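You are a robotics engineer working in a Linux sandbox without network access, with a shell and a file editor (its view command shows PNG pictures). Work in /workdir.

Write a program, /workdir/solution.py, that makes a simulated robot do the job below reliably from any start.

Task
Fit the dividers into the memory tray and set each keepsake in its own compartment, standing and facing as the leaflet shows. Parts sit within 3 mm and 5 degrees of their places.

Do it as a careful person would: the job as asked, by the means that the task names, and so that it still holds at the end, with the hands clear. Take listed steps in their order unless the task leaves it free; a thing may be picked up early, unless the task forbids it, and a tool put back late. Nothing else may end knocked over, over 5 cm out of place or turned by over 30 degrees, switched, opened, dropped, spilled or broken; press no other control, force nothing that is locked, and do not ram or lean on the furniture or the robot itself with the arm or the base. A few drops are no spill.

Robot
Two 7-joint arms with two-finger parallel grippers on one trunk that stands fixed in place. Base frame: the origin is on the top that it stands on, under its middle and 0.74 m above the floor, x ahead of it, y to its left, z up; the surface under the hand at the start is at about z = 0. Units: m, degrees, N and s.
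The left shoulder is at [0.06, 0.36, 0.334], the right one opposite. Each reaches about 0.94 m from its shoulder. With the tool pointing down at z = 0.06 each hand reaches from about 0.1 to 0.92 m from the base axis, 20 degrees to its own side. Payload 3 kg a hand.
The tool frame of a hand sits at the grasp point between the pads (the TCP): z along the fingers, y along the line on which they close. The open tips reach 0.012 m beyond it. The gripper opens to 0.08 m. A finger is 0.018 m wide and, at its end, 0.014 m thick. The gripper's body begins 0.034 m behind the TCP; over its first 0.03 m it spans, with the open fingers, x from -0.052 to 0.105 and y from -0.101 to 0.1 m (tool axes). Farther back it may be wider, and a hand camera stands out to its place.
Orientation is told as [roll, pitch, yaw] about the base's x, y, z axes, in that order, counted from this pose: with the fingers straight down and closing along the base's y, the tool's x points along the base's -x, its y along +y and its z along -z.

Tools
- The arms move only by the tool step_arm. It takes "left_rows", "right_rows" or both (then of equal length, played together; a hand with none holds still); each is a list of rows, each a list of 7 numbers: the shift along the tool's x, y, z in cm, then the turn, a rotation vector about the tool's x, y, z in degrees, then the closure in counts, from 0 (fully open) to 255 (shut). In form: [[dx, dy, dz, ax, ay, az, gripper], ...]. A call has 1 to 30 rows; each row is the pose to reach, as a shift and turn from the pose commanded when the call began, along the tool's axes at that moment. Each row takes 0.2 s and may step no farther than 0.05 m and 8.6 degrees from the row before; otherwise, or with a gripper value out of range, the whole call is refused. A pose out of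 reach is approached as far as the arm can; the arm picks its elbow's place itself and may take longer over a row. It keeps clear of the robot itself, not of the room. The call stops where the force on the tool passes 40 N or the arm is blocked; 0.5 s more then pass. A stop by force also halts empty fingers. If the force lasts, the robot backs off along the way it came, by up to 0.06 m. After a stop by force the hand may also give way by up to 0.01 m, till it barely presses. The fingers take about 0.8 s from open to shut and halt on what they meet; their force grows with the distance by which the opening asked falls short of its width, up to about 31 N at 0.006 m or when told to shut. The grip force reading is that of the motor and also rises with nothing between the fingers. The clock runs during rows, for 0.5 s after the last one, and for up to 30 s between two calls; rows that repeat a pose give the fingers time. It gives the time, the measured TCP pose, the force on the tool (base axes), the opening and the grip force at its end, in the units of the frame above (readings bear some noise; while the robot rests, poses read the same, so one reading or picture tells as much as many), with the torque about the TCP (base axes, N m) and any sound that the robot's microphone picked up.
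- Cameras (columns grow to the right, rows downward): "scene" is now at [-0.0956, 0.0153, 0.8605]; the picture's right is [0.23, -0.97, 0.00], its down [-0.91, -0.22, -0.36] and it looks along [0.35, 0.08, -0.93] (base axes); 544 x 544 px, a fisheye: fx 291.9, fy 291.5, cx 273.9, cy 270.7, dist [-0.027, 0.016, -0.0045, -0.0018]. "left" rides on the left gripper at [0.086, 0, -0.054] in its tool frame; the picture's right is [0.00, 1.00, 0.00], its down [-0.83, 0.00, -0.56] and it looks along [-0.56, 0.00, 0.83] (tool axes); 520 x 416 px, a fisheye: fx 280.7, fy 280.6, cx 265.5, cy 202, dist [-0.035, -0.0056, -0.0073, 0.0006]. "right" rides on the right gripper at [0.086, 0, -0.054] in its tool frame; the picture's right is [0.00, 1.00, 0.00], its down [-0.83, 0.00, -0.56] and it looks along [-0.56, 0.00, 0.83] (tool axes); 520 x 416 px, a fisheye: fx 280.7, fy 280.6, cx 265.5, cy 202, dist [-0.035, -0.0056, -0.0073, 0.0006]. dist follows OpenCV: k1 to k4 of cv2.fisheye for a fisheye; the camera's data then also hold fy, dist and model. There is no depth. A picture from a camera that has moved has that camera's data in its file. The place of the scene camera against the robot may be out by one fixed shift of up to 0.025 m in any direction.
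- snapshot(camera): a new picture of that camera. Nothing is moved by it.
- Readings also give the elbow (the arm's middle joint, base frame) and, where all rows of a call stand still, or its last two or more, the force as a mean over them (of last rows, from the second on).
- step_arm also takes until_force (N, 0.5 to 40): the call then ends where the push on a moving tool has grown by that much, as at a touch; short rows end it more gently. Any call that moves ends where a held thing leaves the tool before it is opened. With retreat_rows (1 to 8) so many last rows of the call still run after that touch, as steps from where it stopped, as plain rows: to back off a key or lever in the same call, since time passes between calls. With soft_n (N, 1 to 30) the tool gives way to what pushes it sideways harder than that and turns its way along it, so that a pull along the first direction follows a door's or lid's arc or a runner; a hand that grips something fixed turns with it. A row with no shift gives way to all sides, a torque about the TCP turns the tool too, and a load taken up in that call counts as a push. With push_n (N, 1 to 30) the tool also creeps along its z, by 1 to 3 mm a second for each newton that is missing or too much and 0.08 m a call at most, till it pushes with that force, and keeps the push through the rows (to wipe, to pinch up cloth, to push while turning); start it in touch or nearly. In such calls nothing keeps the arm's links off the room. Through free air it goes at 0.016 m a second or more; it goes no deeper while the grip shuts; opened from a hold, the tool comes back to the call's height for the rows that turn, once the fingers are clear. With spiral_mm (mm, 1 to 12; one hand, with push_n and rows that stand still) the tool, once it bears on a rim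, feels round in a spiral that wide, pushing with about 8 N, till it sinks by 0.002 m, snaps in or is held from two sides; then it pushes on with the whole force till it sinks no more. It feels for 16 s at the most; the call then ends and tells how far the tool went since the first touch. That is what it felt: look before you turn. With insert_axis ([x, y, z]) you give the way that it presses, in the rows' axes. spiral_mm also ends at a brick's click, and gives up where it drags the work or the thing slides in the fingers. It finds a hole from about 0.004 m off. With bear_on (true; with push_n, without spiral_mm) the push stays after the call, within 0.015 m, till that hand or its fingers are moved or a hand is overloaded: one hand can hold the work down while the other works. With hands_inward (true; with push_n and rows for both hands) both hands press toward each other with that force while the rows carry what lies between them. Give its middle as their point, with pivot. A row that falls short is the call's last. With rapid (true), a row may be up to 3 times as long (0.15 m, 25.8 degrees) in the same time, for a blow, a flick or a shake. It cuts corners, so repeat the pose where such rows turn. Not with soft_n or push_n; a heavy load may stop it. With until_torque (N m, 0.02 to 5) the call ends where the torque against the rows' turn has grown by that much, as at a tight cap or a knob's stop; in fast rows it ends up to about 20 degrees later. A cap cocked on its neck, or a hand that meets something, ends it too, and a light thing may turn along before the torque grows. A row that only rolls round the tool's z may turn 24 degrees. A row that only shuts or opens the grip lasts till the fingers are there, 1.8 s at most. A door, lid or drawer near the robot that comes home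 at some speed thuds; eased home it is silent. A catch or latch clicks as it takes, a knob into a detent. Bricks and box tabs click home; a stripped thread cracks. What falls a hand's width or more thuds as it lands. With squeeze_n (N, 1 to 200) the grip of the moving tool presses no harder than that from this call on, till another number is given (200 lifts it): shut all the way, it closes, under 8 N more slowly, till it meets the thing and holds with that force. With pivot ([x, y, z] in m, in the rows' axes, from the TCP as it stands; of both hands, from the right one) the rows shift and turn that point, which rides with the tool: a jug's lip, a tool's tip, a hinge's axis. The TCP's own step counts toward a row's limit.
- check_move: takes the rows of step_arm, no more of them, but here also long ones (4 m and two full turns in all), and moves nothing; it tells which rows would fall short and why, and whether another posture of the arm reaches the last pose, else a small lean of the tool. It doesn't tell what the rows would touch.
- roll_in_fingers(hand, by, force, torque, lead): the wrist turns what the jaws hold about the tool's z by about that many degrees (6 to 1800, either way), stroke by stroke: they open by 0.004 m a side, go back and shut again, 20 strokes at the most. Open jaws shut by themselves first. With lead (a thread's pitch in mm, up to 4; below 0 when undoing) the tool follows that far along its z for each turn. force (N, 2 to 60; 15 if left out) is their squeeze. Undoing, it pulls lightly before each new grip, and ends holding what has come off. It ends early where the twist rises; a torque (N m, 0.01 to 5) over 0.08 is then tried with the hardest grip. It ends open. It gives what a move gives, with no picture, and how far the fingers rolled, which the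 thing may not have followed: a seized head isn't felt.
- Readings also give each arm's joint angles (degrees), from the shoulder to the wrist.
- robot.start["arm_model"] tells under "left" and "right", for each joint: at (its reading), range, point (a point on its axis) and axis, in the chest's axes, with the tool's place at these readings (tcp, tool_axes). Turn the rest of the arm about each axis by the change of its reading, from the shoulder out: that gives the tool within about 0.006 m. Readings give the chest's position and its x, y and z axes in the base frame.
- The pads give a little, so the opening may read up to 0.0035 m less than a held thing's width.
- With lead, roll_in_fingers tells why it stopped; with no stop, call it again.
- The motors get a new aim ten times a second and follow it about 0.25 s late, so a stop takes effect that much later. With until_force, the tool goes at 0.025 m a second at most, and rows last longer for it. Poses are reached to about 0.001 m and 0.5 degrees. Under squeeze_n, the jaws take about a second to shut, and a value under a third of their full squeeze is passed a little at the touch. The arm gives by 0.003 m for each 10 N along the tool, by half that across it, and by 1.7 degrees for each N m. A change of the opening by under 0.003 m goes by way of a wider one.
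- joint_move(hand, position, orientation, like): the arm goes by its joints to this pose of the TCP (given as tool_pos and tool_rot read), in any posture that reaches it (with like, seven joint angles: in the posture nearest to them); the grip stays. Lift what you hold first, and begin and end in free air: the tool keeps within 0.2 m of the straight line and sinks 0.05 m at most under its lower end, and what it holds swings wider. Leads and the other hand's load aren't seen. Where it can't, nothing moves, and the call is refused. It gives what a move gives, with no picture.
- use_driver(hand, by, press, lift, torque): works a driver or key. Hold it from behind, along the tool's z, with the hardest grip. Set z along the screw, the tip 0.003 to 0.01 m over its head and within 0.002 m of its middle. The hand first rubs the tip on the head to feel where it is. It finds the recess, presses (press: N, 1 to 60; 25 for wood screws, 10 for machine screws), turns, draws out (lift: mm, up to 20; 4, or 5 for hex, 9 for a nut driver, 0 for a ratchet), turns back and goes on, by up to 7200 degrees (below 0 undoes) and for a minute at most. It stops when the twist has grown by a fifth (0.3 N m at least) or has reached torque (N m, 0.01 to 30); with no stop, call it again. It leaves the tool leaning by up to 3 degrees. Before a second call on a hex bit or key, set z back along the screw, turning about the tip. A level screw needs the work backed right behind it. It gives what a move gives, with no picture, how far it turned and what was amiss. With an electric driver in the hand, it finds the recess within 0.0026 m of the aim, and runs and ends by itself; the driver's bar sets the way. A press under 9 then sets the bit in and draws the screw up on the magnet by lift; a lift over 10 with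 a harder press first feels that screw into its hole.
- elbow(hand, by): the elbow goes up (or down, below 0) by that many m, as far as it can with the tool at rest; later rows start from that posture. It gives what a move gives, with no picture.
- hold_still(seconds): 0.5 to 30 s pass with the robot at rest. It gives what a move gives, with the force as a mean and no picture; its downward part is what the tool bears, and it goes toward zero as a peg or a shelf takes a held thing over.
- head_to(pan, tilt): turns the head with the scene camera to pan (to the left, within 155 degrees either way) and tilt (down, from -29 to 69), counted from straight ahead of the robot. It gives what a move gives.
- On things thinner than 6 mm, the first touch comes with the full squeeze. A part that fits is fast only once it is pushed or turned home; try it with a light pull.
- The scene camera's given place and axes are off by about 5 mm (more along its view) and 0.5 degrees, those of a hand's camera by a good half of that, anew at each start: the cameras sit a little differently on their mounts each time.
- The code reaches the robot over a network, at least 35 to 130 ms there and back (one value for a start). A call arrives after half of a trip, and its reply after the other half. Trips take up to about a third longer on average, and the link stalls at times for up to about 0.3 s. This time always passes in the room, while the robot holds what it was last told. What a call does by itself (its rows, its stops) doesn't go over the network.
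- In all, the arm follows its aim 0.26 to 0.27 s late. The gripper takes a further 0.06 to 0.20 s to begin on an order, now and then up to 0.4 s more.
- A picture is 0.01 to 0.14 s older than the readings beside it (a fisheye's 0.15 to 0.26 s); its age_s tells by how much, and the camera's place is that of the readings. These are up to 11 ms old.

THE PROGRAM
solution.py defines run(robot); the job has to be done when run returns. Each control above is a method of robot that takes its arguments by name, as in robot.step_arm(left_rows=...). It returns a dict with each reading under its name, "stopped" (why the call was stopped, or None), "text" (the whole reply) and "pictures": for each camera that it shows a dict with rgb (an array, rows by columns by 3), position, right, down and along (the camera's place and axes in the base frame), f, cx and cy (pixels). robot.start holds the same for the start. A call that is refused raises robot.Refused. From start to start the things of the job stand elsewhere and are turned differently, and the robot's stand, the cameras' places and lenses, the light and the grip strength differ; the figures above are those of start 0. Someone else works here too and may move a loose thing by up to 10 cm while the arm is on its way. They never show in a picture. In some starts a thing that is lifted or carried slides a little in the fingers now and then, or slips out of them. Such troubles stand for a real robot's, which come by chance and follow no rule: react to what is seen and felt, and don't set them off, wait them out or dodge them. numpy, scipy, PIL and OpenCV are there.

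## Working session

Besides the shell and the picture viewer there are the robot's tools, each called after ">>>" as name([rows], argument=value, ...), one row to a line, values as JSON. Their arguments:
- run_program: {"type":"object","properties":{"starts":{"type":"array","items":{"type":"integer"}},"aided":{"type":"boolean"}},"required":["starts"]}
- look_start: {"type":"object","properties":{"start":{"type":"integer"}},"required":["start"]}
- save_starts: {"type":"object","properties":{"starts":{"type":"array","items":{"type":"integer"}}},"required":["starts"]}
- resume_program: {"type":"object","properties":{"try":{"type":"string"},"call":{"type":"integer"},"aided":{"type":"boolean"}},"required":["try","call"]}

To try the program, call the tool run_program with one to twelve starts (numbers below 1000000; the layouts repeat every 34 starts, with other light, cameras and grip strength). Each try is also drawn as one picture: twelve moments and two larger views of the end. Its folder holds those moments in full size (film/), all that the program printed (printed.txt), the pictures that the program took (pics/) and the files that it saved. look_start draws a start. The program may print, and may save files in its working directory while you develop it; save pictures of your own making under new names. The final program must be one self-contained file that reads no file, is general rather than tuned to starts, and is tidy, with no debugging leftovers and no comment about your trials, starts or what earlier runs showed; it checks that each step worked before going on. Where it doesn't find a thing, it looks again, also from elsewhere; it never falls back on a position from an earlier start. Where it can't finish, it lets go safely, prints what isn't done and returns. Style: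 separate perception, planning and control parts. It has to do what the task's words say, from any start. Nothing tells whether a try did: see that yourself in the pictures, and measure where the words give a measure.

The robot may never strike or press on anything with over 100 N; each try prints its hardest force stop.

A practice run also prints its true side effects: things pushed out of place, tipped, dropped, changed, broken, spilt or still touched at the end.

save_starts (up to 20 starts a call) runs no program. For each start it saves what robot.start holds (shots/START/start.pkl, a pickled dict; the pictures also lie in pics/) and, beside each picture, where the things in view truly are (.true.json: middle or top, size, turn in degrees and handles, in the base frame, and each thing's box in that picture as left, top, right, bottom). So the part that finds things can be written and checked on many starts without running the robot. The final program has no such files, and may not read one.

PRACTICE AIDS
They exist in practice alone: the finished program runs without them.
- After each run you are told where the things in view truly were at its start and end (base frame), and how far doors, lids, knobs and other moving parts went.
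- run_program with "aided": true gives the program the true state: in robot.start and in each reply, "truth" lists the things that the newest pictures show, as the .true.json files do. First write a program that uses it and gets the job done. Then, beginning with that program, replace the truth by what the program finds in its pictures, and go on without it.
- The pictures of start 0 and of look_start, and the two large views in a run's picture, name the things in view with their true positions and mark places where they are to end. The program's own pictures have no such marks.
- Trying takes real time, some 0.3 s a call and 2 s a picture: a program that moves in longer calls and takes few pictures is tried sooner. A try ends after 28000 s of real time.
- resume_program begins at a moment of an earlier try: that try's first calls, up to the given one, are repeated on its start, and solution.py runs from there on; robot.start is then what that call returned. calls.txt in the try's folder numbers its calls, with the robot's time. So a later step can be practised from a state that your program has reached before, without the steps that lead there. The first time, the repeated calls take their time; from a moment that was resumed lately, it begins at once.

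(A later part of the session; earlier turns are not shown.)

```bash
cd /workdir && sed -n 1,400p src/c_perception.py
```

```text
# ======================================================================================
# Perception
# ======================================================================================

CAMERA_PLACE = np.array([0.086, 0.0, -0.054])   # of a hand camera, in the tool frame
CAMERA_AXIS = np.array([-0.56, 0.0, 0.83])
COLOURS = np.array(list(PAINTS.values()), np.float32)
DARK = 10      # added to colours, so that the grain in dark places doesn't count as a hue
LEVELS = np.array([0, GROOVE_FLOOR, FLOOR, RIB_TOP, RIM]) * MM   # the heights on which a thing may stand
MISFIT = 5.0   # the cost of a colour that a paint does not explain at all

# Spreads (shift in m, turn in rad) that a fit allows about the axes of a frame.
SLIDE_ON_TABLE = np.array([0.02, 0.02, 0, 0, 0, 0.3])
SLIDE_IN_SPACE = np.array([0.02, 0.02, 0.006, 0, 0, 0.02])
SEEMING = np.array([0.003, 0.003, 0.005, 0, 0, 0.015])
SLIDE_IN_FINGERS = np.array([0.0002, 0.0002, 0.004, 0, 0.08, 0.02])
GRIPPING = np.array([0.0001, 0.0005, 0, 0, 0, 0.02])
PLAY_IN_SLOTS = np.array([0.0004, 0.0004, 0, 0, 0, 0.003])
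SLIDE_IN_SLOTS = np.array([0.002, 0.001, 0.006, 0, 0.04, 0.006])
SLIDE_IN_COMPARTMENT = np.array([0.003, 0.003, 0, 0, 0, 0.07])
SETTLING = np.array([0.0002, 0.0002, 0.0005, 0, 0.005, 0.006])
TUMBLING = np.array([0.002, 0.002, 0.002, 0.1, 0.1, 0.1])
TUMBLING_OF_LONG = np.array([0.003, 0.002, 0.002, 0.15, 0.02, 0.02])
MOUNT_SPREAD = np.array([0.003, 0.003, 0.004, 0.006, 0.006, 0.006])

# What each open finger hides, for the finger on either side.
FINGER_OUTLINES = {
    side: Solid(("hidden", box((-10, 10), (-1.5 * side, 15.5 * side), (-14, 13))),
                ("hidden", np.vstack([box((-11, 11), (4 * side, 16 * side), (-8,)),
                                      box((-13, 13), (8 * side, 34 * side), (-26, -40))])), spacing=20)
    for side in (-1, 1)}


@dataclass
class Table:
    """The mat's extent."""
    low: np.ndarray = field(default_factory=lambda: np.array([-0.1, -1.0]))
    high: np.ndarray = field(default_factory=lambda: np.array([1.0, 1.0]))

    def holds(self, points, margin=0.0):
        flat = np.asarray(points)[..., :2]
        return np.all((flat > self.low + margin) & (flat < self.high - margin), axis=-1)

    def points(self, spacing):
        ticks = (np.arange(low + spacing, high - spacing / 2, spacing) for low, high in zip(self.low, self.high))
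        return np.array(list(product(*ticks, [0.0])))


@dataclass
class Camera:
    """What has been learnt about one camera."""
    mount_error: np.ndarray = field(default_factory=lambda: np.eye(4))
    shift: np.ndarray = field(default_factory=lambda: np.zeros(3))
    tint: np.ndarray = field(default_factory=lambda: np.ones(3))


class View:
    """One picture, with the camera's geometry and what the robot hides in it."""

    def __init__(self, picture, camera, table, balls, tool=None, opening=0.0):
        self.rgb = picture["rgb"].astype(np.float32)
        self.camera, self.table, self.balls, self.tool = camera, table, balls, tool
        self.focal = np.array([picture["f"], picture["fy"]])
        self.middle = np.array([picture["cx"], picture["cy"]])
        self.distortion = np.array(picture["dist"])
        axes = np.column_stack([picture[name] for name in ("right", "down", "along")])
        place = picture["position"] if tool is None else apply(tool, CAMERA_PLACE)
        self.given = pose(place, Rotation.from_matrix(axes).as_matrix())
        self.screens = [(STAND, np.eye(4))]
        if tool is not None:
            self.screens += [(outline, tool @ pose((0, side * opening / 2, 0)))
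                             for side, outline in FINGER_OUTLINES.items()]
        self.light = self._measure_light()

    @property
    def frame(self):
        return pose(self.camera.shift) @ self.given @ self.camera.mount_error

    @property
    def origin(self):
        return self.frame[:3, 3]

    def _measure_light(self):
        """The light at each pixel, as told by the mat round it."""
        stride = int(np.clip(0.005 * self.focal[0] / self.origin[2], 2, 8))
        pixels, seen = self.grid(stride), self.rgb[::stride, ::stride]
        red, green, blue = np.moveaxis(seen, -1, 0)
        mat = (blue < 250) & (blue > 1.25 * red) & (green > 1.08 * red) & (blue > 1.05 * green)
        mat &= (self.usable(pixels) & self.table.holds(self.ground(pixels))).reshape(mat.shape)
        if mat.sum() > 150:
            self.camera.tint = np.median(seen[mat], axis=0) / COLOURS[MAT]
        weight = mat[..., None].astype(np.float32).repeat(3, axis=-1)
        nearby = ((cv2.GaussianBlur(weight * seen, (0, 0), 8) + 0.02 * self.camera.tint * COLOURS[MAT])
                  / (cv2.GaussianBlur(weight, (0, 0), 8) + 0.02))
        even = cv2.medianBlur(np.where(weight > 0, seen, nearby).round().astype(np.uint8), 17)
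        return cv2.resize(even, self.rgb.shape[1::-1]).clip(1) / COLOURS[MAT]

    def _stretch(self, angle):
        return 1 + np.polyval([*self.distortion[::-1], 0], angle ** 2)

    def pixel_size(self, point):
        return np.linalg.norm(point - self.origin) / self.focal[0]

    def grid(self, stride):
        rows, columns = np.mgrid[0:self.rgb.shape[0]:stride, 0:self.rgb.shape[1]:stride]
        return np.column_stack([columns.ravel(), rows.ravel()]).astype(float)

    def project(self, points):
        local = apply(inverse(self.frame), points)
        across = np.hypot(local[..., 0], local[..., 1]) + 1e-12
        angle = np.minimum(np.arctan2(across, local[..., 2]), 1.3)
        return local[..., :2] * (angle * self._stretch(angle) / across)[..., None] * self.focal + self.middle

    def rays(self, pixels):
        flat = (pixels - self.middle) / self.focal
        angle = radius = np.minimum(np.linalg.norm(flat, axis=-1, keepdims=True), 1.2)
        for _ in range(5):
            angle = radius / self._stretch(angle)
        return np.concatenate([unit(flat) * np.sin(angle), np.cos(angle)], axis=-1) @ self.frame[:3, :3].T

    def ground(self, pixels, height=0.0):
        """Where the pixels' rays come down to a height."""
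        rays = self.rays(pixels)
        return self.origin + rays * (height - self.origin[2]) / np.minimum(rays[..., 2:], -1e-3)

    def usable(self, pixels):
        """Which pixels lie in the picture and are not hidden by the robot's body."""
        size = np.array(self.rgb.shape[1::-1])
        good = np.all((pixels > 2) & (pixels < size - 3), axis=-1)
        good &= np.linalg.norm((pixels - self.middle) / self.focal, axis=-1) < 0.93
        rays = self.rays(pixels)
        if self.tool is not None:
            local = rays @ self.tool[:3, :3]
            good &= np.degrees(np.arctan2(-local[:, 0], local[:, 2])) < 70
        offsets = self.balls[:, :3] - self.origin
        along = rays @ offsets.T
        inside = self.balls[:, 3] ** 2 + along ** 2 - (offsets ** 2).sum(axis=1)
        entry = self.origin[2] + (along - np.sqrt(inside.clip(0))) * rays[:, 2:]
        return good & ~np.any((inside > 0) & (along > 0) & (entry > 0.015), axis=1)

    def colours(self, pixels):
        flat = pixels.reshape(-1, 2).astype(np.float32)
        rows = np.resize(flat, (len(flat) // 1024 + 1, 1024, 2))
        values = cv2.remap(self.rgb, rows, None, cv2.INTER_LINEAR, borderMode=cv2.BORDER_REPLICATE)
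        return values.reshape(-1, 3)[:len(flat)].reshape(*pixels.shape[:-1], 3)

    def trace(self, pixels, scene):
        """Distance, paint and normal of what the pixels should show of (solid, pose) pairs."""
        rays, ground = self.rays(pixels), self.ground(pixels)
        depth = np.linalg.norm(ground - self.origin, axis=1)
        paint = np.where(self.table.holds(ground), MAT, HIDDEN)
        normal = np.tile([0.0, 0.0, 1.0], (len(rays), 1))
        for solid, frame in [*scene, *self.screens]:
            distance, face = solid.cast(apply(inverse(frame), self.origin), rays @ frame[:3, :3])
            nearer = distance < depth
            depth[nearer], paint[nearer] = distance[nearer], solid.paints[face[nearer]]
            normal[nearer] = solid.planes[face[nearer], :3] @ frame[:3, :3].T
        return depth, paint, normal

    def paint_costs(self, pixels, paints=slice(None)):
        """How badly each paint, lit more or less, explains each pixel's colour."""
        colours = self.colours(pixels)
        columns, rows = np.clip(pixels.astype(int), 0, np.array(self.rgb.shape[1::-1]) - 1).T
        lit = COLOURS[paints] * self.light[rows, columns, None]
        weighted = lit * np.where(colours < 250, 1, 0.02)[:, None]
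        gain = (np.einsum("npc,nc->np", weighted, colours) + 1) / (np.einsum("npc,npc->np", weighted, lit) + 1)
        hue = np.linalg.norm(colours[:, None] - np.minimum(gain[..., None] * lit, 255), axis=-1)
        hue /= 3 + 0.05 * np.linalg.norm(colours, axis=-1, keepdims=True)
        is_mat = np.arange(len(COLOURS))[paints] == MAT
        shade = np.where(is_mat, np.log(gain) / np.where(gain > 1, 0.18, 0.4), np.log(gain / 0.9) / 0.6)
        return np.minimum(((hue * np.where(is_mat, 1.8, 1)) ** 2 + shade ** 2) / 2, MISFIT)


class Patch:
    """The part of a view round a point, as evidence for each paint against the known scene."""

    def __init__(self, view, centre, radius, grain, reach, scene):
        self.view, self.step = view, max(grain, 0.7 * view.pixel_size(centre))
        steepness = max(-unit(centre - view.origin)[2], 0.45)
        self.margin = int(np.ceil(reach / self.step))
        half = int(np.ceil(radius / steepness / self.step)) + self.margin
        self.size = 2 * half + 1
        ticks = np.arange(-half, half + 1) * self.step
        points = centre + np.stack(np.meshgrid(ticks, ticks, [0.0], indexing="ij"), axis=-1).reshape(-1, 3)
        pixels = view.project(points)
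        self.points, self.rays = points, unit(points - view.origin)
        self.depth, behind, _ = view.trace(pixels, scene)
        costs = view.paint_costs(pixels)
        self.evidence = (costs[np.arange(len(costs)), behind][:, None] - costs).astype(np.float32)
        self.usable = view.usable(pixels) & (behind != HIDDEN)
        self.behind = behind
        self.evidence[~self.usable] = 0

    def render(self, solid, frame):
        """The paint that the solid would show in each cell; -1 where it doesn't show."""
        distance, face = solid.cast(apply(inverse(frame), self.view.origin), self.rays @ frame[:3, :3])
        return np.where(distance < self.depth + 1e-5, solid.paints[face], -1), np.isfinite(distance)

    def judge(self, solid, frame):
        paint, outline = self.render(solid, frame)
        cells = np.flatnonzero((paint >= 0) & self.usable)
        total = float(self.evidence[cells, paint[cells]].sum())
        return Sighting(frame, total * self.step ** 2, total / max(len(cells), 1),
                        len(cells) / max(outline.sum(), 1))

    def slide(self, solid, frame):
        """The best sighting of the solid when it is shifted over the table."""
        shape, inner = (self.size, self.size), slice(self.margin, self.size - self.margin)
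        paint = self.render(solid, frame)[0].reshape(shape)[inner, inner]
        scores = np.zeros((2 * self.margin + 1,) * 2, np.float32)
        for index in np.unique(paint[paint >= 0]):
            scores += cv2.matchTemplate(self.evidence[:, index].reshape(shape),
                                        (paint == index).astype(np.float32), cv2.TM_CCORR)
        cell = np.array(np.unravel_index(scores.argmax(), scores.shape)) - self.margin
        return scores.max(), pose((*cell * self.step, 0)) @ frame

    def weigh(self, solid, frames):
        """The evidence for the solid at each of many poses, as a mean over its surface."""
        points, faces = solid.skin
        sights = carried(frames, points) - self.view.origin
        lengths = np.linalg.norm(sights, axis=-1)
        facing = -np.sum(sights * (solid.planes[faces, :3] @ np.swapaxes(frames[:, :3, :3], 1, 2)), axis=-1) / lengths
        corner = self.points[0] - self.view.origin
        cells = ((sights[..., :2] * corner[2] / sights[..., 2:] - corner[:2]) / self.step).round().astype(int)
        inside = np.all((cells >= 0) & (cells < self.size), axis=-1)
        cells = cells @ (self.size, 1) * inside
        shown = inside & (facing > 0) & (lengths < self.depth[cells] + 2 * MM)
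        return np.mean(self.evidence[cells, solid.paints[faces]].clip(-3, 3) * facing * shown, axis=1)

    def suspects(self, solid, start):
        """Flat poses at which the solid's paints show where the scene has none; plain ones near the start first."""
        evidence = self.evidence[:, np.unique(solid.paints)].max(axis=1) * (self.behind != PAPER)
        spread, yaws = ((solid.radius / 2, 0.003), range(0, 180, 3)) if solid.is_long else ((0.007, 0.007), [0])
        ticks = self.step * np.arange(-(half := int(2 * spread[0] / self.step)), half + 1)
        offsets = np.stack(np.meshgrid(ticks, ticks, indexing="ij"), axis=-1)
        kernels = [np.exp(-np.sum((offsets @ turn("z", yaw)[:2, :2] / spread) ** 2, axis=-1) / 2) for yaw in yaws]
        means = np.array([cv2.filter2D(evidence.reshape(self.size, self.size), -1, kernel / kernel.sum())
                          for kernel in kernels])
        best, turns = means.max(axis=0), means.argmax(axis=0).ravel()
        peaks = np.flatnonzero((best == ndimage.maximum_filter(best, 0.06 / self.step)) & (best > 0.7))
        peaks = peaks[np.argsort(np.linalg.norm(self.points[peaks] - start, axis=1) / 0.3 - np.log(best.flat[peaks]))]
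        print("  suspects", [(*(self.points[k, :2] * 1000).round().astype(int).tolist(), round(float(best.ravel()[k]), 1)) for k in peaks])  # dbg
        return [pose(self.points[peak], turn("z", yaws[turns[peak]])) for peak in peaks]

    def best(self, solid, frames):
        _, frame = max((self.slide(solid, frame) for frame in frames), key=lambda found: found[0])
        return self.judge(solid, frame)


@dataclass
class Sighting:
    pose: np.ndarray
    evidence: float      # summed over the area
    clarity: float       # evidence for each cell, up to MISFIT
    visible: float       # the share of the thing that is in sight
    edge_share: float = 0.0   # the share of its edges that lie where they should

    @property
    def merit(self):
        return self.evidence * self.edge_share

    def __gt__(self, other):
        return self.merit > other.merit


def hue_of(colours):
    logs = np.log(colours + DARK)
    return logs - logs.mean(axis=-1, keepdims=True)


class Outline:
    """The edges of a solid that a view should show, and what should lie on either side of each."""

    def __init__(self, view, solid, frame, scene):
        points = apply(frame, solid.edge_points)
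        pixels = view.project(points)
        along = unit(view.project(points + 1e-4 * solid.edge_tangents @ frame[:3, :3].T) - pixels)
        across = along[:, ::-1] * [1, -1]
        kept = np.flatnonzero(view.usable(pixels))
        probes = pixels[kept] + np.array([-1.0, 0.0, 1.0])[:, None, None] * across[kept]
        depth, paint, normal = (values.reshape(3, len(kept), *values.shape[1:])
                                for values in view.trace(probes.reshape(-1, 2), [(solid, frame), *scene]))
        looks = COLOURS[paint] * (0.6 + 0.4 * normal[..., 2:])
        flush = (np.sum(normal[0] * normal[2], axis=1) > 0.99) & (np.abs(depth[0] - depth[2]) < 3 * MM)
        creased = (normal[::2, :, 2].max(axis=0) > 0.5) & (np.sum(normal[0] * normal[2], axis=1) < 0.5)
        gap = depth - np.linalg.norm(points[kept] - view.origin, axis=1)
        shows = ((gap[1] > -0.5 * MM) & (np.abs(gap).min(axis=0) < 2 * MM) & np.all(paint != HIDDEN, axis=0)
                 & ((paint[0] != paint[2]) | creased))
        self.view, self.index = view, kept[shows]
        self.points, self.along, self.across = solid.edge_points[self.index], along[self.index], across[self.index]
        self.hues = hue_of(COLOURS[paint[::2, shows]] * view.camera.tint)
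        self.contrast = np.log((looks[2] + DARK) / (looks[0] + DARK))[shows]
        self.reversed_weight = np.where(flush, 0, 0.6)[shows]   # shadows can reverse a step, but not a print's

    def _colours(self, pixels):
        return np.mean([self.view.colours(pixels + side * self.along) for side in (-0.8, 0.8)], axis=0)

    def likeness(self, pixels):
        """From 0 to 1, how much the picture looks like each edge at pixels given for it."""
        sides = np.array([self._colours(pixels + side * self.across) for side in (-1.3, 1.3)])
        step = np.log((sides[1] + DARK) / (sides[0] + DARK))
        amiss = sum(np.sum((hue_of(colours) - hue) ** 2, axis=-1) for colours, hue in zip(sides, self.hues))
        sense = np.where(np.sum(step * self.contrast, axis=-1) > 0, 1, self.reversed_weight)
        size = np.linalg.norm(step, axis=-1)
        return size / (size + 0.3) * sense / np.sqrt(1 + amiss / 0.05)

    def support(self, frames):
        """The mean likeness of the edges for each of these poses of the solid."""
        return self.likeness(self.view.project(carried(frames, self.points))).sum(axis=-1) / max(len(self.index), 1)

    def match(self, frame, reach):
        """Looks across each edge; gives where it lies in the picture, and whether it was found."""
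        pixels = self.view.project(apply(frame, self.points))
        offsets = np.arange(-np.ceil(reach) - 1, np.ceil(reach) + 1.1, 0.5)
        profile = self._colours(pixels + offsets[:, None, None] * self.across)
        slope = np.linalg.norm(profile[2:] - profile[:-2], axis=-1)
        before, peak, after, offsets = slope[:-2], slope[1:-1], slope[2:], offsets[2:-2, None]
        merit = (self.likeness(pixels + offsets[..., None] * self.across) * np.exp(-0.5 * (offsets / reach) ** 2)
                 * ((peak >= before) & (peak > after) & (peak > 3)))
        exact = offsets + (before - after) / (4 * np.minimum(before - 2 * peak + after, -1e-6))
        shift = np.take_along_axis(exact, merit.argmax(axis=0)[None], axis=0)[0]
        return pixels + shift[:, None] * self.across, merit.max(axis=0) > 0.08


def twists(vectors):
    frames = np.tile(np.eye(4), (len(vectors), 1, 1))
    frames[:, :3, :3], frames[:, :3, 3] = Rotation.from_rotvec(vectors[:, 3:]).as_matrix(), vectors[:, :3]
    return frames


def vote(view, solid, frame, scene, spread, axes=np.eye(4), pivot=None):
    """The pose, within about the spread along the axes, whose edges the view supports best."""
    outline = Outline(view, solid, frame, scene)
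    pivot = pose(apply(frame, solid.centre) if pivot is None else pivot, axes[:3, :3])
    random, best = np.random.default_rng(0), np.zeros((1, 6))
    for scale in (1, 0.3, 0.12):
        tried = np.vstack([best, best[np.arange(500) % len(best)] + scale * random.normal(size=(500, 6)) * (spread > 0)])
        frames = pivot @ twists(tried * spread) @ inverse(pivot) @ frame
        order = np.argsort(0.004 * np.linalg.norm(tried, axis=1) - outline.support(frames))
        best = tried[order[:10]]
    return frames[order[0]]


def fit_edges(views, solid, frame, scene, spread=SLIDE_ON_TABLE, axes=np.eye(4),
              reaches=(6, 4, 2.5, 2), apparent=None, bias=None):
    """Moves the solid, by about the spread along the axes, till its edges lie on the views'.

    Given the solid's apparent pose in each view, the camera's mount is fitted too. The bias tells
    how many pixels off each edge is known to lie. Gives the pose and the share of edges that fit.
    """
    camera, calibrate = views[0].camera, apparent is not None
    pivot = pose(apply(frame, solid.centre), axes[:3, :3])
    spreads = np.concatenate([spread, MOUNT_SPREAD * calibrate])
    free = np.flatnonzero(spreads)
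    bias = np.zeros(len(solid.edge_points)) if bias is None else bias

    def unpack(values):
        full = np.zeros(12)
        full[free] = values * spreads[free]
        mount = twist(full[6:]) if calibrate else camera.mount_error
        return pivot @ twist(full[:6]) @ inverse(pivot) @ frame, mount

    def residuals(values, matches):
        placed, camera.mount_error = unpack(values)
        misses = []
        for outline, pixels, found in matches:
            shown = outline.view.project(apply(placed, outline.points))
            misses.append((np.sum((shown - pixels) * outline.across, axis=1) + bias[outline.index])[found])
        return np.concatenate([*misses, values])

    values = np.zeros(len(free))
    for reach in reaches:
        placed, camera.mount_error = unpack(values)
        shown, apparent = apparent or [placed] * len(views), None
        outlines = [Outline(view, solid, seen, scene) for view, seen in zip(views, shown)]
        matches = [(outline, *outline.match(seen, reach)) for outline, seen in zip(outlines, shown)]
        result = least_squares(residuals, values, args=(matches,), loss="cauchy", f_scale=reach / 4, max_nfev=15)
        values = result.x
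    placed, camera.mount_error = unpack(values)
    sought = sum(len(outline.index) for outline in outlines)
    return placed, np.sum(np.abs(result.fun[:-len(free)]) < 1) / max(sought, 1)


def search(view, solid, frames, scene, reach):
    """The best sighting of the solid near any of these poses, which lie at one place."""
    return Patch(view, apply(frames[0], solid.centre), solid.radius, solid.grain, reach, scene).best(solid, frames)


def sharpen(view, solid, frame, scene):
    """Refines the pose of a standing solid by its edges."""
    slack = max(1.5 * solid.grain, view.pixel_size(frame[:3, 3]))
    frame = vote(view, solid, frame, scene, np.array([slack, slack, 0, 0, 0, slack / solid.radius]))
    frame, share = fit_edges([view], solid, frame, scene, reaches=(3, 2, 2))
    sharp = Patch(view, apply(frame, solid.centre), solid.radius, solid.grain, 0, scene).judge(solid, frame)
    sharp.edge_share = share
    return sharp


def right_way_round(views, part, frame, expected):
    """The pose of a part, turned by half if it is a photo whose print shows so; in doubt, as expected."""
```

```bash
cd /workdir && sed -n 400,750p src/c_perception.py
```

```text
    """The pose of a part, turned by half if it is a photo whose print shows so; in doubt, as expected."""
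    def warmth(way):
        colours = np.array([view.colours(view.project(apply(way, part.warm_patch))) for view in views])
        return np.mean(colours @ (1, 0, -1)) + 3 * way[:3, 0] @ expected[:3, 0]

    return frame if part.warm_patch is None else max(frame, frame @ flat_pose(0, 0, 180), key=warmth)


def sunk_by(solid, frames, scene):
    """How deep the solid would lie in the table or in (solid, pose) pairs, at each of these poses."""
    points = carried(frames, solid.skin[0][:30])
    gaps = [points[..., 2], *(body.distance(apply(inverse(place), points)) for body, place in scene)]
    return -np.min(gaps, axis=(0, -1))


def guess_poses(patches, solid, spot, scene):
    """The poses, lying any way, that the patches of several views speak for most near a spot in the first."""
    def weigh(frames):
        frames = frames @ pose(-solid.centre)
        sunk = np.maximum(sunk_by(solid, frames, nearby) - 2.5 * MM, 0)
        return sum(patch.weigh(solid, frames) for patch in patches) - 60 * sunk

    nearby = [(body, place) for body, place in scene
              if body.distance(apply(inverse(place), spot[:3, 3])) < 2 * solid.radius]
    random, count, halves = np.random.default_rng(0), 16000, (solid.high - solid.low) / 2
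    frames, sight = np.tile(spot, (count, 1, 1)), spot[:3, 3] - patches[0].view.origin
    frames[:, :3, 3] += random.uniform(-0.018, 0.03, (count, 1)) * sight / sight[2] + random.normal(0, 0.005, (count, 3))
    if solid.is_long:
        (yaws, pitches), rolls = random.normal(0, 3.5, (2, count)), random.uniform(0, 360, count)
        frames[:, :3, :3] = spot[:3, :3] @ turn("z", yaws) @ turn("y", pitches) @ turn("x", rolls)
        frames[:, :3, 3] += frames[:, :3, 0] * random.uniform(-0.8, 0.8, (count, 1)) * solid.radius
    else:
        frames[:, :3, :3] = Rotation.random(count, random).as_matrix()
    scores = np.concatenate([weigh(chunk) for chunk in np.split(frames, 16)])
    stride = np.array([4 if solid.is_long else 1, 1, 1, *1.5 / np.sqrt(halves @ halves - halves ** 2)])
    for count, shift in zip(np.geomspace(300, 20, 16).astype(int), np.geomspace(0.006, 0.0007, 16)):
        shape = count, 1500 // count
        steps = random.normal(0, shift, (*shape, 6)) * stride * (random.random((*shape, 6)) < 0.6)
        steps[:, 0] = 0
        tried = frames[np.argsort(-scores)[:count], None] @ twists(steps.reshape(-1, 6)).reshape(*shape, 4, 4)
        scores = weigh(tried.reshape(-1, 4, 4)).reshape(shape)
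        frames, scores = tried[np.arange(count), scores.argmax(axis=1)], scores.max(axis=1)
    distinct = []
    for frame in frames[np.argsort(-scores)]:
        if all(np.any(np.greater(difference(frame, known), (0.003, 8))) for known in distinct):
            distinct.append(frame)
    if solid.is_long:   # only its notches tell which edge is which
        distinct = [frame @ pose(rotation=turn("x", roll)) for frame in distinct for roll in (0, 180)]
    return distinct[:8] @ pose(-solid.centre)


def locate(views, part, spot, scene):
    """The part's pose, however it lies, if the views show it near a spot in the first of them; else None."""
    def sighting(guess, spread):
        frame, share = fit_edges(views, solid, guess, scene, spread, guess, (4, 3, 2, 2))
        judged = [patch.judge(solid, frame) for patch in patches]
        share *= np.interp(sunk_by(solid, frame, scene), (3 * MM, 9 * MM), (1, 0))
        return Sighting(frame, *np.mean([(one.evidence, one.clarity, one.visible) for one in judged], axis=0), share)

    solid = part.solid
    tumbling = TUMBLING_OF_LONG if solid.is_long else TUMBLING
    patches = [Patch(view, spot[:3, 3], solid.radius, solid.grain, solid.radius + 0.02, scene) for view in views]
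    best = max(sighting(part.face_up(guess), tumbling) for guess in guess_poses(patches, solid, spot, scene))
    for view in views:
        best = max(best, sighting(vote(view, solid, best.pose, scene, tumbling, best.pose), tumbling))
    x, y, z = apply(best.pose, solid.centre) - turn("z", yaw_of(best.pose)) @ solid.centre
    upright = flat_pose(x, y, yaw_of(best.pose), min(LEVELS, key=lambda height: abs(height - z)))
    if tilt_of(best.pose) < 25:
        standing = sighting(sharpen(views[-1], solid, upright, scene).pose, SLIDE_ON_TABLE)
        best = standing if standing.merit > 0.85 * best.merit else best
        best.pose = right_way_round(views, part, best.pose, best.pose)
    elif not part.is_divider:
        best = max(best, sighting(seek(views[-1], part, upright, scene, 0.01).pose, SLIDE_ON_TABLE))
    print("  locate", part.name, (apply(best.pose, solid.centre) * 1000).round(1), round(yaw_of(best.pose)), "tilt", round(tilt_of(best.pose)), f"c{best.clarity:.1f} v{best.visible:.2f} e{best.edge_share:.2f} s{sunk_by(solid, best.pose, scene) * 1000:.1f}", len(views))  # dbg
    sure = best.edge_share > 0.45 if best.clarity > 2 else best.clarity > 0.3 and best.edge_share * best.visible > 0.55
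    return best.pose if sure else None


class Held:
    """A part in the fingers. Its edges as they looked when it was gripped show how it has slid since."""

    def __init__(self, view, solid, frame, scene):
        self.solid, tool = solid, view.tool
        before = frame  # dbg
        frame, _ = fit_edges([view], solid, frame, scene, GRIPPING, flat_pose(0, 0, yaw_of(tool)), (4, 2.5, 2))
        print("  ref", ((frame - before)[:3, 3] @ tool[:3, :3] * 1000).round(1), round(wrap(yaw_of(frame) - yaw_of(before)), 1))  # dbg
        self.pose = inverse(tool) @ frame
        self.first = self.pose  # dbg
        outline = Outline(view, self.solid, frame, scene)
        pixels, found = outline.match(frame, 2)
        misses = np.sum((pixels - view.project(apply(frame, outline.points))) * outline.across, axis=1)
        self.bias = np.zeros(len(self.solid.edge_points))
        self.bias[outline.index] = misses * found

    def measure(self, view, scene):
        """Brings the part's pose in the tool's frame up to date; tells whether it could be made out."""
        tool, solid = view.tool, self.solid
        best = fit_edges([view], solid, tool @ self.pose, scene, SETTLING, tool, (2, 2), bias=self.bias)
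        shares = [round(best[1], 2)]  # dbg
        for scale in (1, 2.5, 1):
            voted = vote(view, solid, best[0], scene, scale * SLIDE_IN_FINGERS, tool, tool[:3, 3])
            slid = fit_edges([view], solid, voted, scene, 2 * SETTLING, tool, (3, 2, 2), bias=self.bias)
            best = slid if slid[1] > best[1] + 0.06 else best
            shares.append(round(slid[1], 2))  # dbg
            if best[1] > 0.75:
                break
        self.pose = inverse(tool) @ best[0]
        print("  held", ((apply(self.pose, solid.centre) - apply(self.first, solid.centre)) * 1000).round(1), rotation_vector(self.pose @ inverse(self.first)).round(1), *shares)  # dbg
        return best[1] > 0.3


def find_spots(view, scene, height=0.012):
    """The middles of spots on the table that are neither mat nor explained by the scene."""
    stride = 1 if view.tool is None else 2
    pixels, shape = view.grid(stride), view.rgb[::stride, ::stride].shape[:2]
    ground = view.ground(pixels, height)
    odd = view.table.holds(view.ground(pixels), 0.015) & (-view.rays(pixels)[:, 2] > 0.45)
    odd[odd] = view.paint_costs(pixels[odd], [MAT])[:, 0] > 0.7 * MISFIT
    known = np.zeros_like(odd)
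    known[odd] = ~view.usable(pixels[odd]) | (view.trace(pixels[odd], scene)[1] != MAT)
    odd = odd.reshape(shape) & ~ndimage.binary_dilation(known.reshape(shape), iterations=2)
    labels, count = ndimage.label(ndimage.binary_opening(ndimage.binary_closing(odd), np.ones((2, 2))))
    spots = []
    for label in 1 + np.flatnonzero(np.bincount(labels.ravel(), minlength=count + 1)[1:] >= 12):
        points = ground[labels.ravel() == label]
        if len(points) * (stride * view.pixel_size(points.mean(axis=0))) ** 2 > 1.2e-4:
            spots.append(points.mean(axis=0))
    return spots


def measure_table(view):
    """The extent of the mat in a picture from the head."""
    pixels = view.grid(2)
    shape = view.rgb[::2, ::2].shape[:2]
    mat = (view.paint_costs(pixels, [MAT])[:, 0] < 3) & view.usable(pixels)
    mat[mat] = view.trace(pixels[mat], [])[1] == MAT
    labels, _ = ndimage.label(ndimage.binary_opening(mat.reshape(shape)))
    areas = np.bincount(labels.ravel())
    points = view.ground(pixels[(labels.ravel() > 0) & (areas[labels.ravel()] > 150)])
    return Table(*np.percentile(points[:, :2], [0.1, 99.9], axis=0))


def seek(view, part, frame, scene, reach):
    """The best sighting of the part within reach of a pose; a standing keepsake may have been turned."""
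    yaws = [0] if part.period == ROUND or part.is_divider or tilt_of(frame) > 1 else range(0, part.period, 8)
    rough = search(view, part.solid, [frame @ flat_pose(0, 0, yaw) for yaw in yaws], scene, reach)
    sighting = sharpen(view, part.solid, rough.pose, scene)
    return replace(sighting, pose=right_way_round([view], part, sighting.pose, frame))


def identify(view, part, frame, scene, reach):
    """The part's pose, if the view shows it within reach of this one; else None."""
    sighting = seek(view, part, frame, scene, reach)
    print("  see", part.name, (sighting.pose[:3, 3] * 1000).round(1), round(yaw_of(sighting.pose), 2), f"c{sighting.clarity:.1f} v{sighting.visible:.2f} e{sighting.edge_share:.2f}")  # dbg
    return sighting.pose if sighting.clarity > 0.3 and sighting.edge_share > 0.5 else None


class Scene:
    """Where the things are believed to be, and the ways to find that out from a view."""

    def __init__(self):
        self.table = Table()
        self.tray, self.holder = Thing("tray", TRAY), Thing("holder", HOLDER, 180)
        self.leaflet = Thing("leaflet", LEAFLET)
        self.parts = leaflet_steps()

    def solids(self, *without):
        return [(thing.solid, thing.pose) for thing in (self.tray, self.holder, self.leaflet, *self.parts)
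                if thing.pose is not None and thing not in without]

    def target(self, part):
        return self.tray.pose @ part.place

    def misfit(self, part):
        """How far a part is from its place, as a share of what is allowed. A divider can only stand too high."""
        error = inverse(self.target(part)) @ part.turned_like(part.pose, self.target(part))
        if part.is_divider:
            return (error[2, 3] + abs(error[2, 0]) * part.solid.high[0]) / SHIFT_ALLOWED
        return max(np.linalg.norm(error[:3, 3]) / SHIFT_ALLOWED, abs(yaw_of(error)) / TURN_ALLOWED)

    def in_compartment(self, part):
        return part.pose is not None and part.stands and difference(part.pose, self.target(part))[0] < 0.025

    def contents(self, thing):
        return [part for part in self.parts if part.pose is not None and thing.covers(part.pose[:3, 3])]

    def loose(self):
        """The keepsakes that are not in the tray."""
        return [part for part in self.parts if not part.is_divider and part not in self.contents(self.tray)]

    def shift(self, thing, frame):
        """Moves the tray or the holder, with what is in it."""
        for part in self.contents(thing):
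            part.pose = frame @ inverse(thing.pose) @ part.pose
        thing.pose = frame

    def in_sight(self, view, points):
        """Which of these points on the table the view shows well."""
        pixels = view.project(points)
        depth, _, _ = view.trace(pixels, self.solids(*self.loose()))
        return (view.usable(pixels) & (depth > np.linalg.norm(points - view.origin, axis=1) - 0.04)
                & (-view.rays(pixels)[:, 2] > 0.5))

    def open_between(self, eye, point, *more):
        """Whether the line of sight is steep, and clear of the stand, the leaflet and more (solid, pose) pairs."""
        line = np.linspace(eye, point + 0.03 * unit(eye - point), 30)
        gaps = [solid.distance(apply(inverse(frame), line))
                for solid, frame in ((STAND, np.eye(4)), (LEAFLET, self.leaflet.pose), *more)]
        return np.min(gaps) > 0.008 and unit(eye - point)[2] > 0.5

    def open_points(self):
        """Points all over the mat, where it isn't covered by the robot or the leaflet."""
        points = self.table.points(0.03)
        gaps = [solid.distance(apply(inverse(frame), points + (0, 0, 0.005)))
                for solid, frame in ((LEAFLET, self.leaflet.pose), (STAND, np.eye(4)))]
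        return points[np.min(gaps, axis=0) > 0.01]

    def suspects(self, view, part):
        """The spots in a view at which a lost part may lie."""
        under = np.array([*view.origin[:2], 0.02])
        return Patch(view, under, 0, 0.0025, 0.36, self.solids(part)).suspects(part.solid, part.last_place)

    def confirm(self, view, part, reach):
        """Measures a part near where it is believed to be; tells whether it is there."""
        frame = identify(view, part, part.pose, self.solids(part), reach)
        if frame is not None:
            part.pose = frame
        return frame is not None

    def follow_tray(self, view, *more):
        """Measures the tray afresh; tells whether it is still about there."""
        others = [*self.solids(self.tray), *more]
        frame, share = fit_edges([view], TRAY, self.tray.pose, others, reaches=(4, 2.5, 2))
        if share < 0.7:
            found = sharpen(view, TRAY, search(view, TRAY, [self.tray.pose], others, 0.02).pose, others)
            frame, share = max((frame, share), (found.pose, found.edge_share), key=lambda fit: fit[1])
        print("  tray", (frame[:2, 3] * 1000).round(1), round(yaw_of(frame), 2), round(share, 2))  # dbg
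        if share > 0.45:
            self.shift(self.tray, frame)
        return share > 0.45

    def track(self, view, thing):
        """Finds the tray or the holder in a picture from the head, after it may have been moved."""
        others, before = self.solids(thing, *self.contents(thing)), thing.pose
        frames = [thing.pose @ flat_pose(0, 0, yaw) for yaw in range(-45, 46, 3)]
        self.shift(thing, search(view, thing.solid, frames, others, 0.12).pose)
        frame = sharpen(view, thing.solid, thing.pose, self.solids(thing)).pose
        self.shift(thing, before if np.all(np.less(difference(frame, before), (0.005, 2))) else frame)
        print("  track", thing.name, (frame[:2, 3] * 1000).round(1), round(yaw_of(frame), 1), np.round(difference(frame, before), 4))  # dbg

    def examine(self, view, part):
        """Measures a part that has been put in its place; tells whether it could be made out."""
        solid, others, place = part.solid, self.solids(part), part.turned_like(self.target(part), part.pose)
        spread = SLIDE_IN_SLOTS if part.is_divider else SLIDE_IN_COMPARTMENT
        voted = vote(view, solid, place, others, spread, place)
        frame, share = fit_edges([view], solid, voted, others, spread, place, (3, 2, 2))
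        first = share  # dbg
        if part.is_divider:
            home, home_share = fit_edges([view], solid, place, others, PLAY_IN_SLOTS, place, (2, 2))
            if home_share > share - 0.12:
                frame, share = home, home_share
        elif share < 0.78:
            found = seek(view, part, place, others, 0.015)
            if found.edge_share > share + 0.06:
                frame, share = found.pose, found.edge_share
        frame = right_way_round([view], part, frame, place)
        error = inverse(self.target(part)) @ part.turned_like(frame, self.target(part))  # dbg
        print("  error", part.name, (error[:3, 3] * 1000).round(1), rotation_vector(error).round(1), round(first, 2), round(share, 2))  # dbg
        if share > 0.6:
            part.pose = frame
        return share > 0.6

    def sweep(self, view, thing, centre, reach, yaws):
        """The best sighting of the thing, standing on the table within reach of a point."""
        others = self.solids(thing)
        sighting = search(view, thing.solid, [flat_pose(*centre[:2], yaw) for yaw in yaws], others, reach)
        x, y, yaw = *sighting.pose[:2, 3], yaw_of(sighting.pose)
        return search(view, thing.solid, [flat_pose(x, y, yaw + more) for more in range(-6, 7, 2)],
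                      others, thing.solid.radius / 3)

    def find_furniture(self, view):
        """Finds the mat, the tray, the leaflet and the holder in a picture from the head."""
        self.table = view.table = measure_table(view)
        self.tray.pose = self.leaflet.pose = self.holder.pose = None
        middle = (self.table.low + self.table.high) / 2
        tray = self.sweep(view, self.tray, middle, 0.5, range(0, 360, 8))
        self.tray.pose = sharpen(view, TRAY, tray.pose, self.solids()).pose
        back = self.table.high[0] - LEAFLET.high[1]
        self.leaflet.pose = max((self.sweep(view, self.leaflet, (back, y), 0.1, (-100, -90, -80))
                                 for y in np.arange(self.table.low[1] + 0.25, self.table.high[1] - 0.1, 0.2)),
                                key=lambda sighting: sighting.evidence).pose
        holder = self.sweep(view, Thing("holder", LOADED_HOLDER), middle, 0.6, range(0, 180, 8))
        self.holder.pose = sharpen(view, LOADED_HOLDER, holder.pose, self.solids()).pose

    def find_dividers(self, view):
        """Tells the long dividers in the holder from the short ones."""
        def length_gain(seat):
            patch = Patch(view, apply(seat, LONG_DIVIDER.centre), 0.05, 0.0028, 0.09, self.solids(*dividers))
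            return patch.judge(LONG_DIVIDER, seat).evidence - patch.judge(SHORT_DIVIDER, seat).evidence

        dividers = [part for part in self.parts if part.is_divider]
        seats = [self.holder.pose @ flat_pose(0, y * MM, 0, GROOVE_FLOOR * MM) for y in GROOVES]
        for divider, seat in zip(dividers, sorted(seats, key=length_gain, reverse=True)):
            divider.pose = seat

    def apparent_tray(self, view):
        """Where the tray seems to be to a camera that isn't quite where it is believed to be."""
        others = self.solids(self.tray)
        seen = self.sweep(view, self.tray, self.tray.pose[:3, 3], 0.05, [yaw_of(self.tray.pose)]).pose
        seen = vote(view, TRAY, seen, others, SEEMING, pivot=seen[:3, 3])
        return fit_edges([view], TRAY, seen, others, SLIDE_IN_SPACE, reaches=(4, 3, 2))[0]

    def align_hand(self, views):
        """Measures the tray and the mount of a hand's camera from several views; tells whether they agree."""
        apparent = [self.apparent_tray(view) for view in views]
        frame, share = fit_edges(views, TRAY, flat_pose(*apparent[0][:2, 3], yaw_of(apparent[0])),
                                 self.solids(self.tray), reaches=(6, 6, 4, 2.5, 2), apparent=apparent)
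        print(len(views), "calibrated", round(share, 2), frame[:2, 3], round(yaw_of(frame), 2), views[0].camera.mount_error[:3, 3] * 1000, rotation_vector(views[0].camera.mount_error))  # dbg
        self.tray.pose = frame
        return share > 0.75

    def align_head(self, view):
        """Corrects the place of the head's camera by the tray, as the hands have measured it."""
        for _ in range(2):
            view.camera.shift += self.tray.pose[:3, 3] - self.apparent_tray(view)[:3, 3]

    def survey(self, view):
        """Names the spots on the table, and so finds the loose keepsakes that the view shows."""
        def near(frame, point):
            return frame is not None and np.linalg.norm((frame[:3, 3] - point)[:2]) < 0.025

        loose = self.loose()
        others = self.solids(*loose)
        patches = [(spot, Patch(view, spot, 0.034, 0.0019, 0.014, others)) for spot in find_spots(view, others)]
        sightings = [[patch.best(part.solid, [flat_pose(*spot[:2], yaw) for yaw in range(0, part.period, 24)])
                      for part in loose] for spot, patch in patches]
        weights = np.array([sighting.evidence * (sighting.clarity > 0.15) for row in sightings for sighting in row])
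        weights = weights.reshape(len(patches), len(loose))
        for row, column in zip(*linear_sum_assignment(weights, maximize=True)):
            part, sighting = loose[column], sightings[row][column]
            frame = sighting.pose if weights[row, column] else None
            if frame is not None and view.tool is not None:
                frame = identify(view, part, frame, others, 0.004) if sighting.visible > 0.6 else None
            if frame is not None:
                for mistaken in loose:
                    if near(mistaken.pose, frame[:3, 3]):
                        mistaken.pose = None
                part.pose = frame
```

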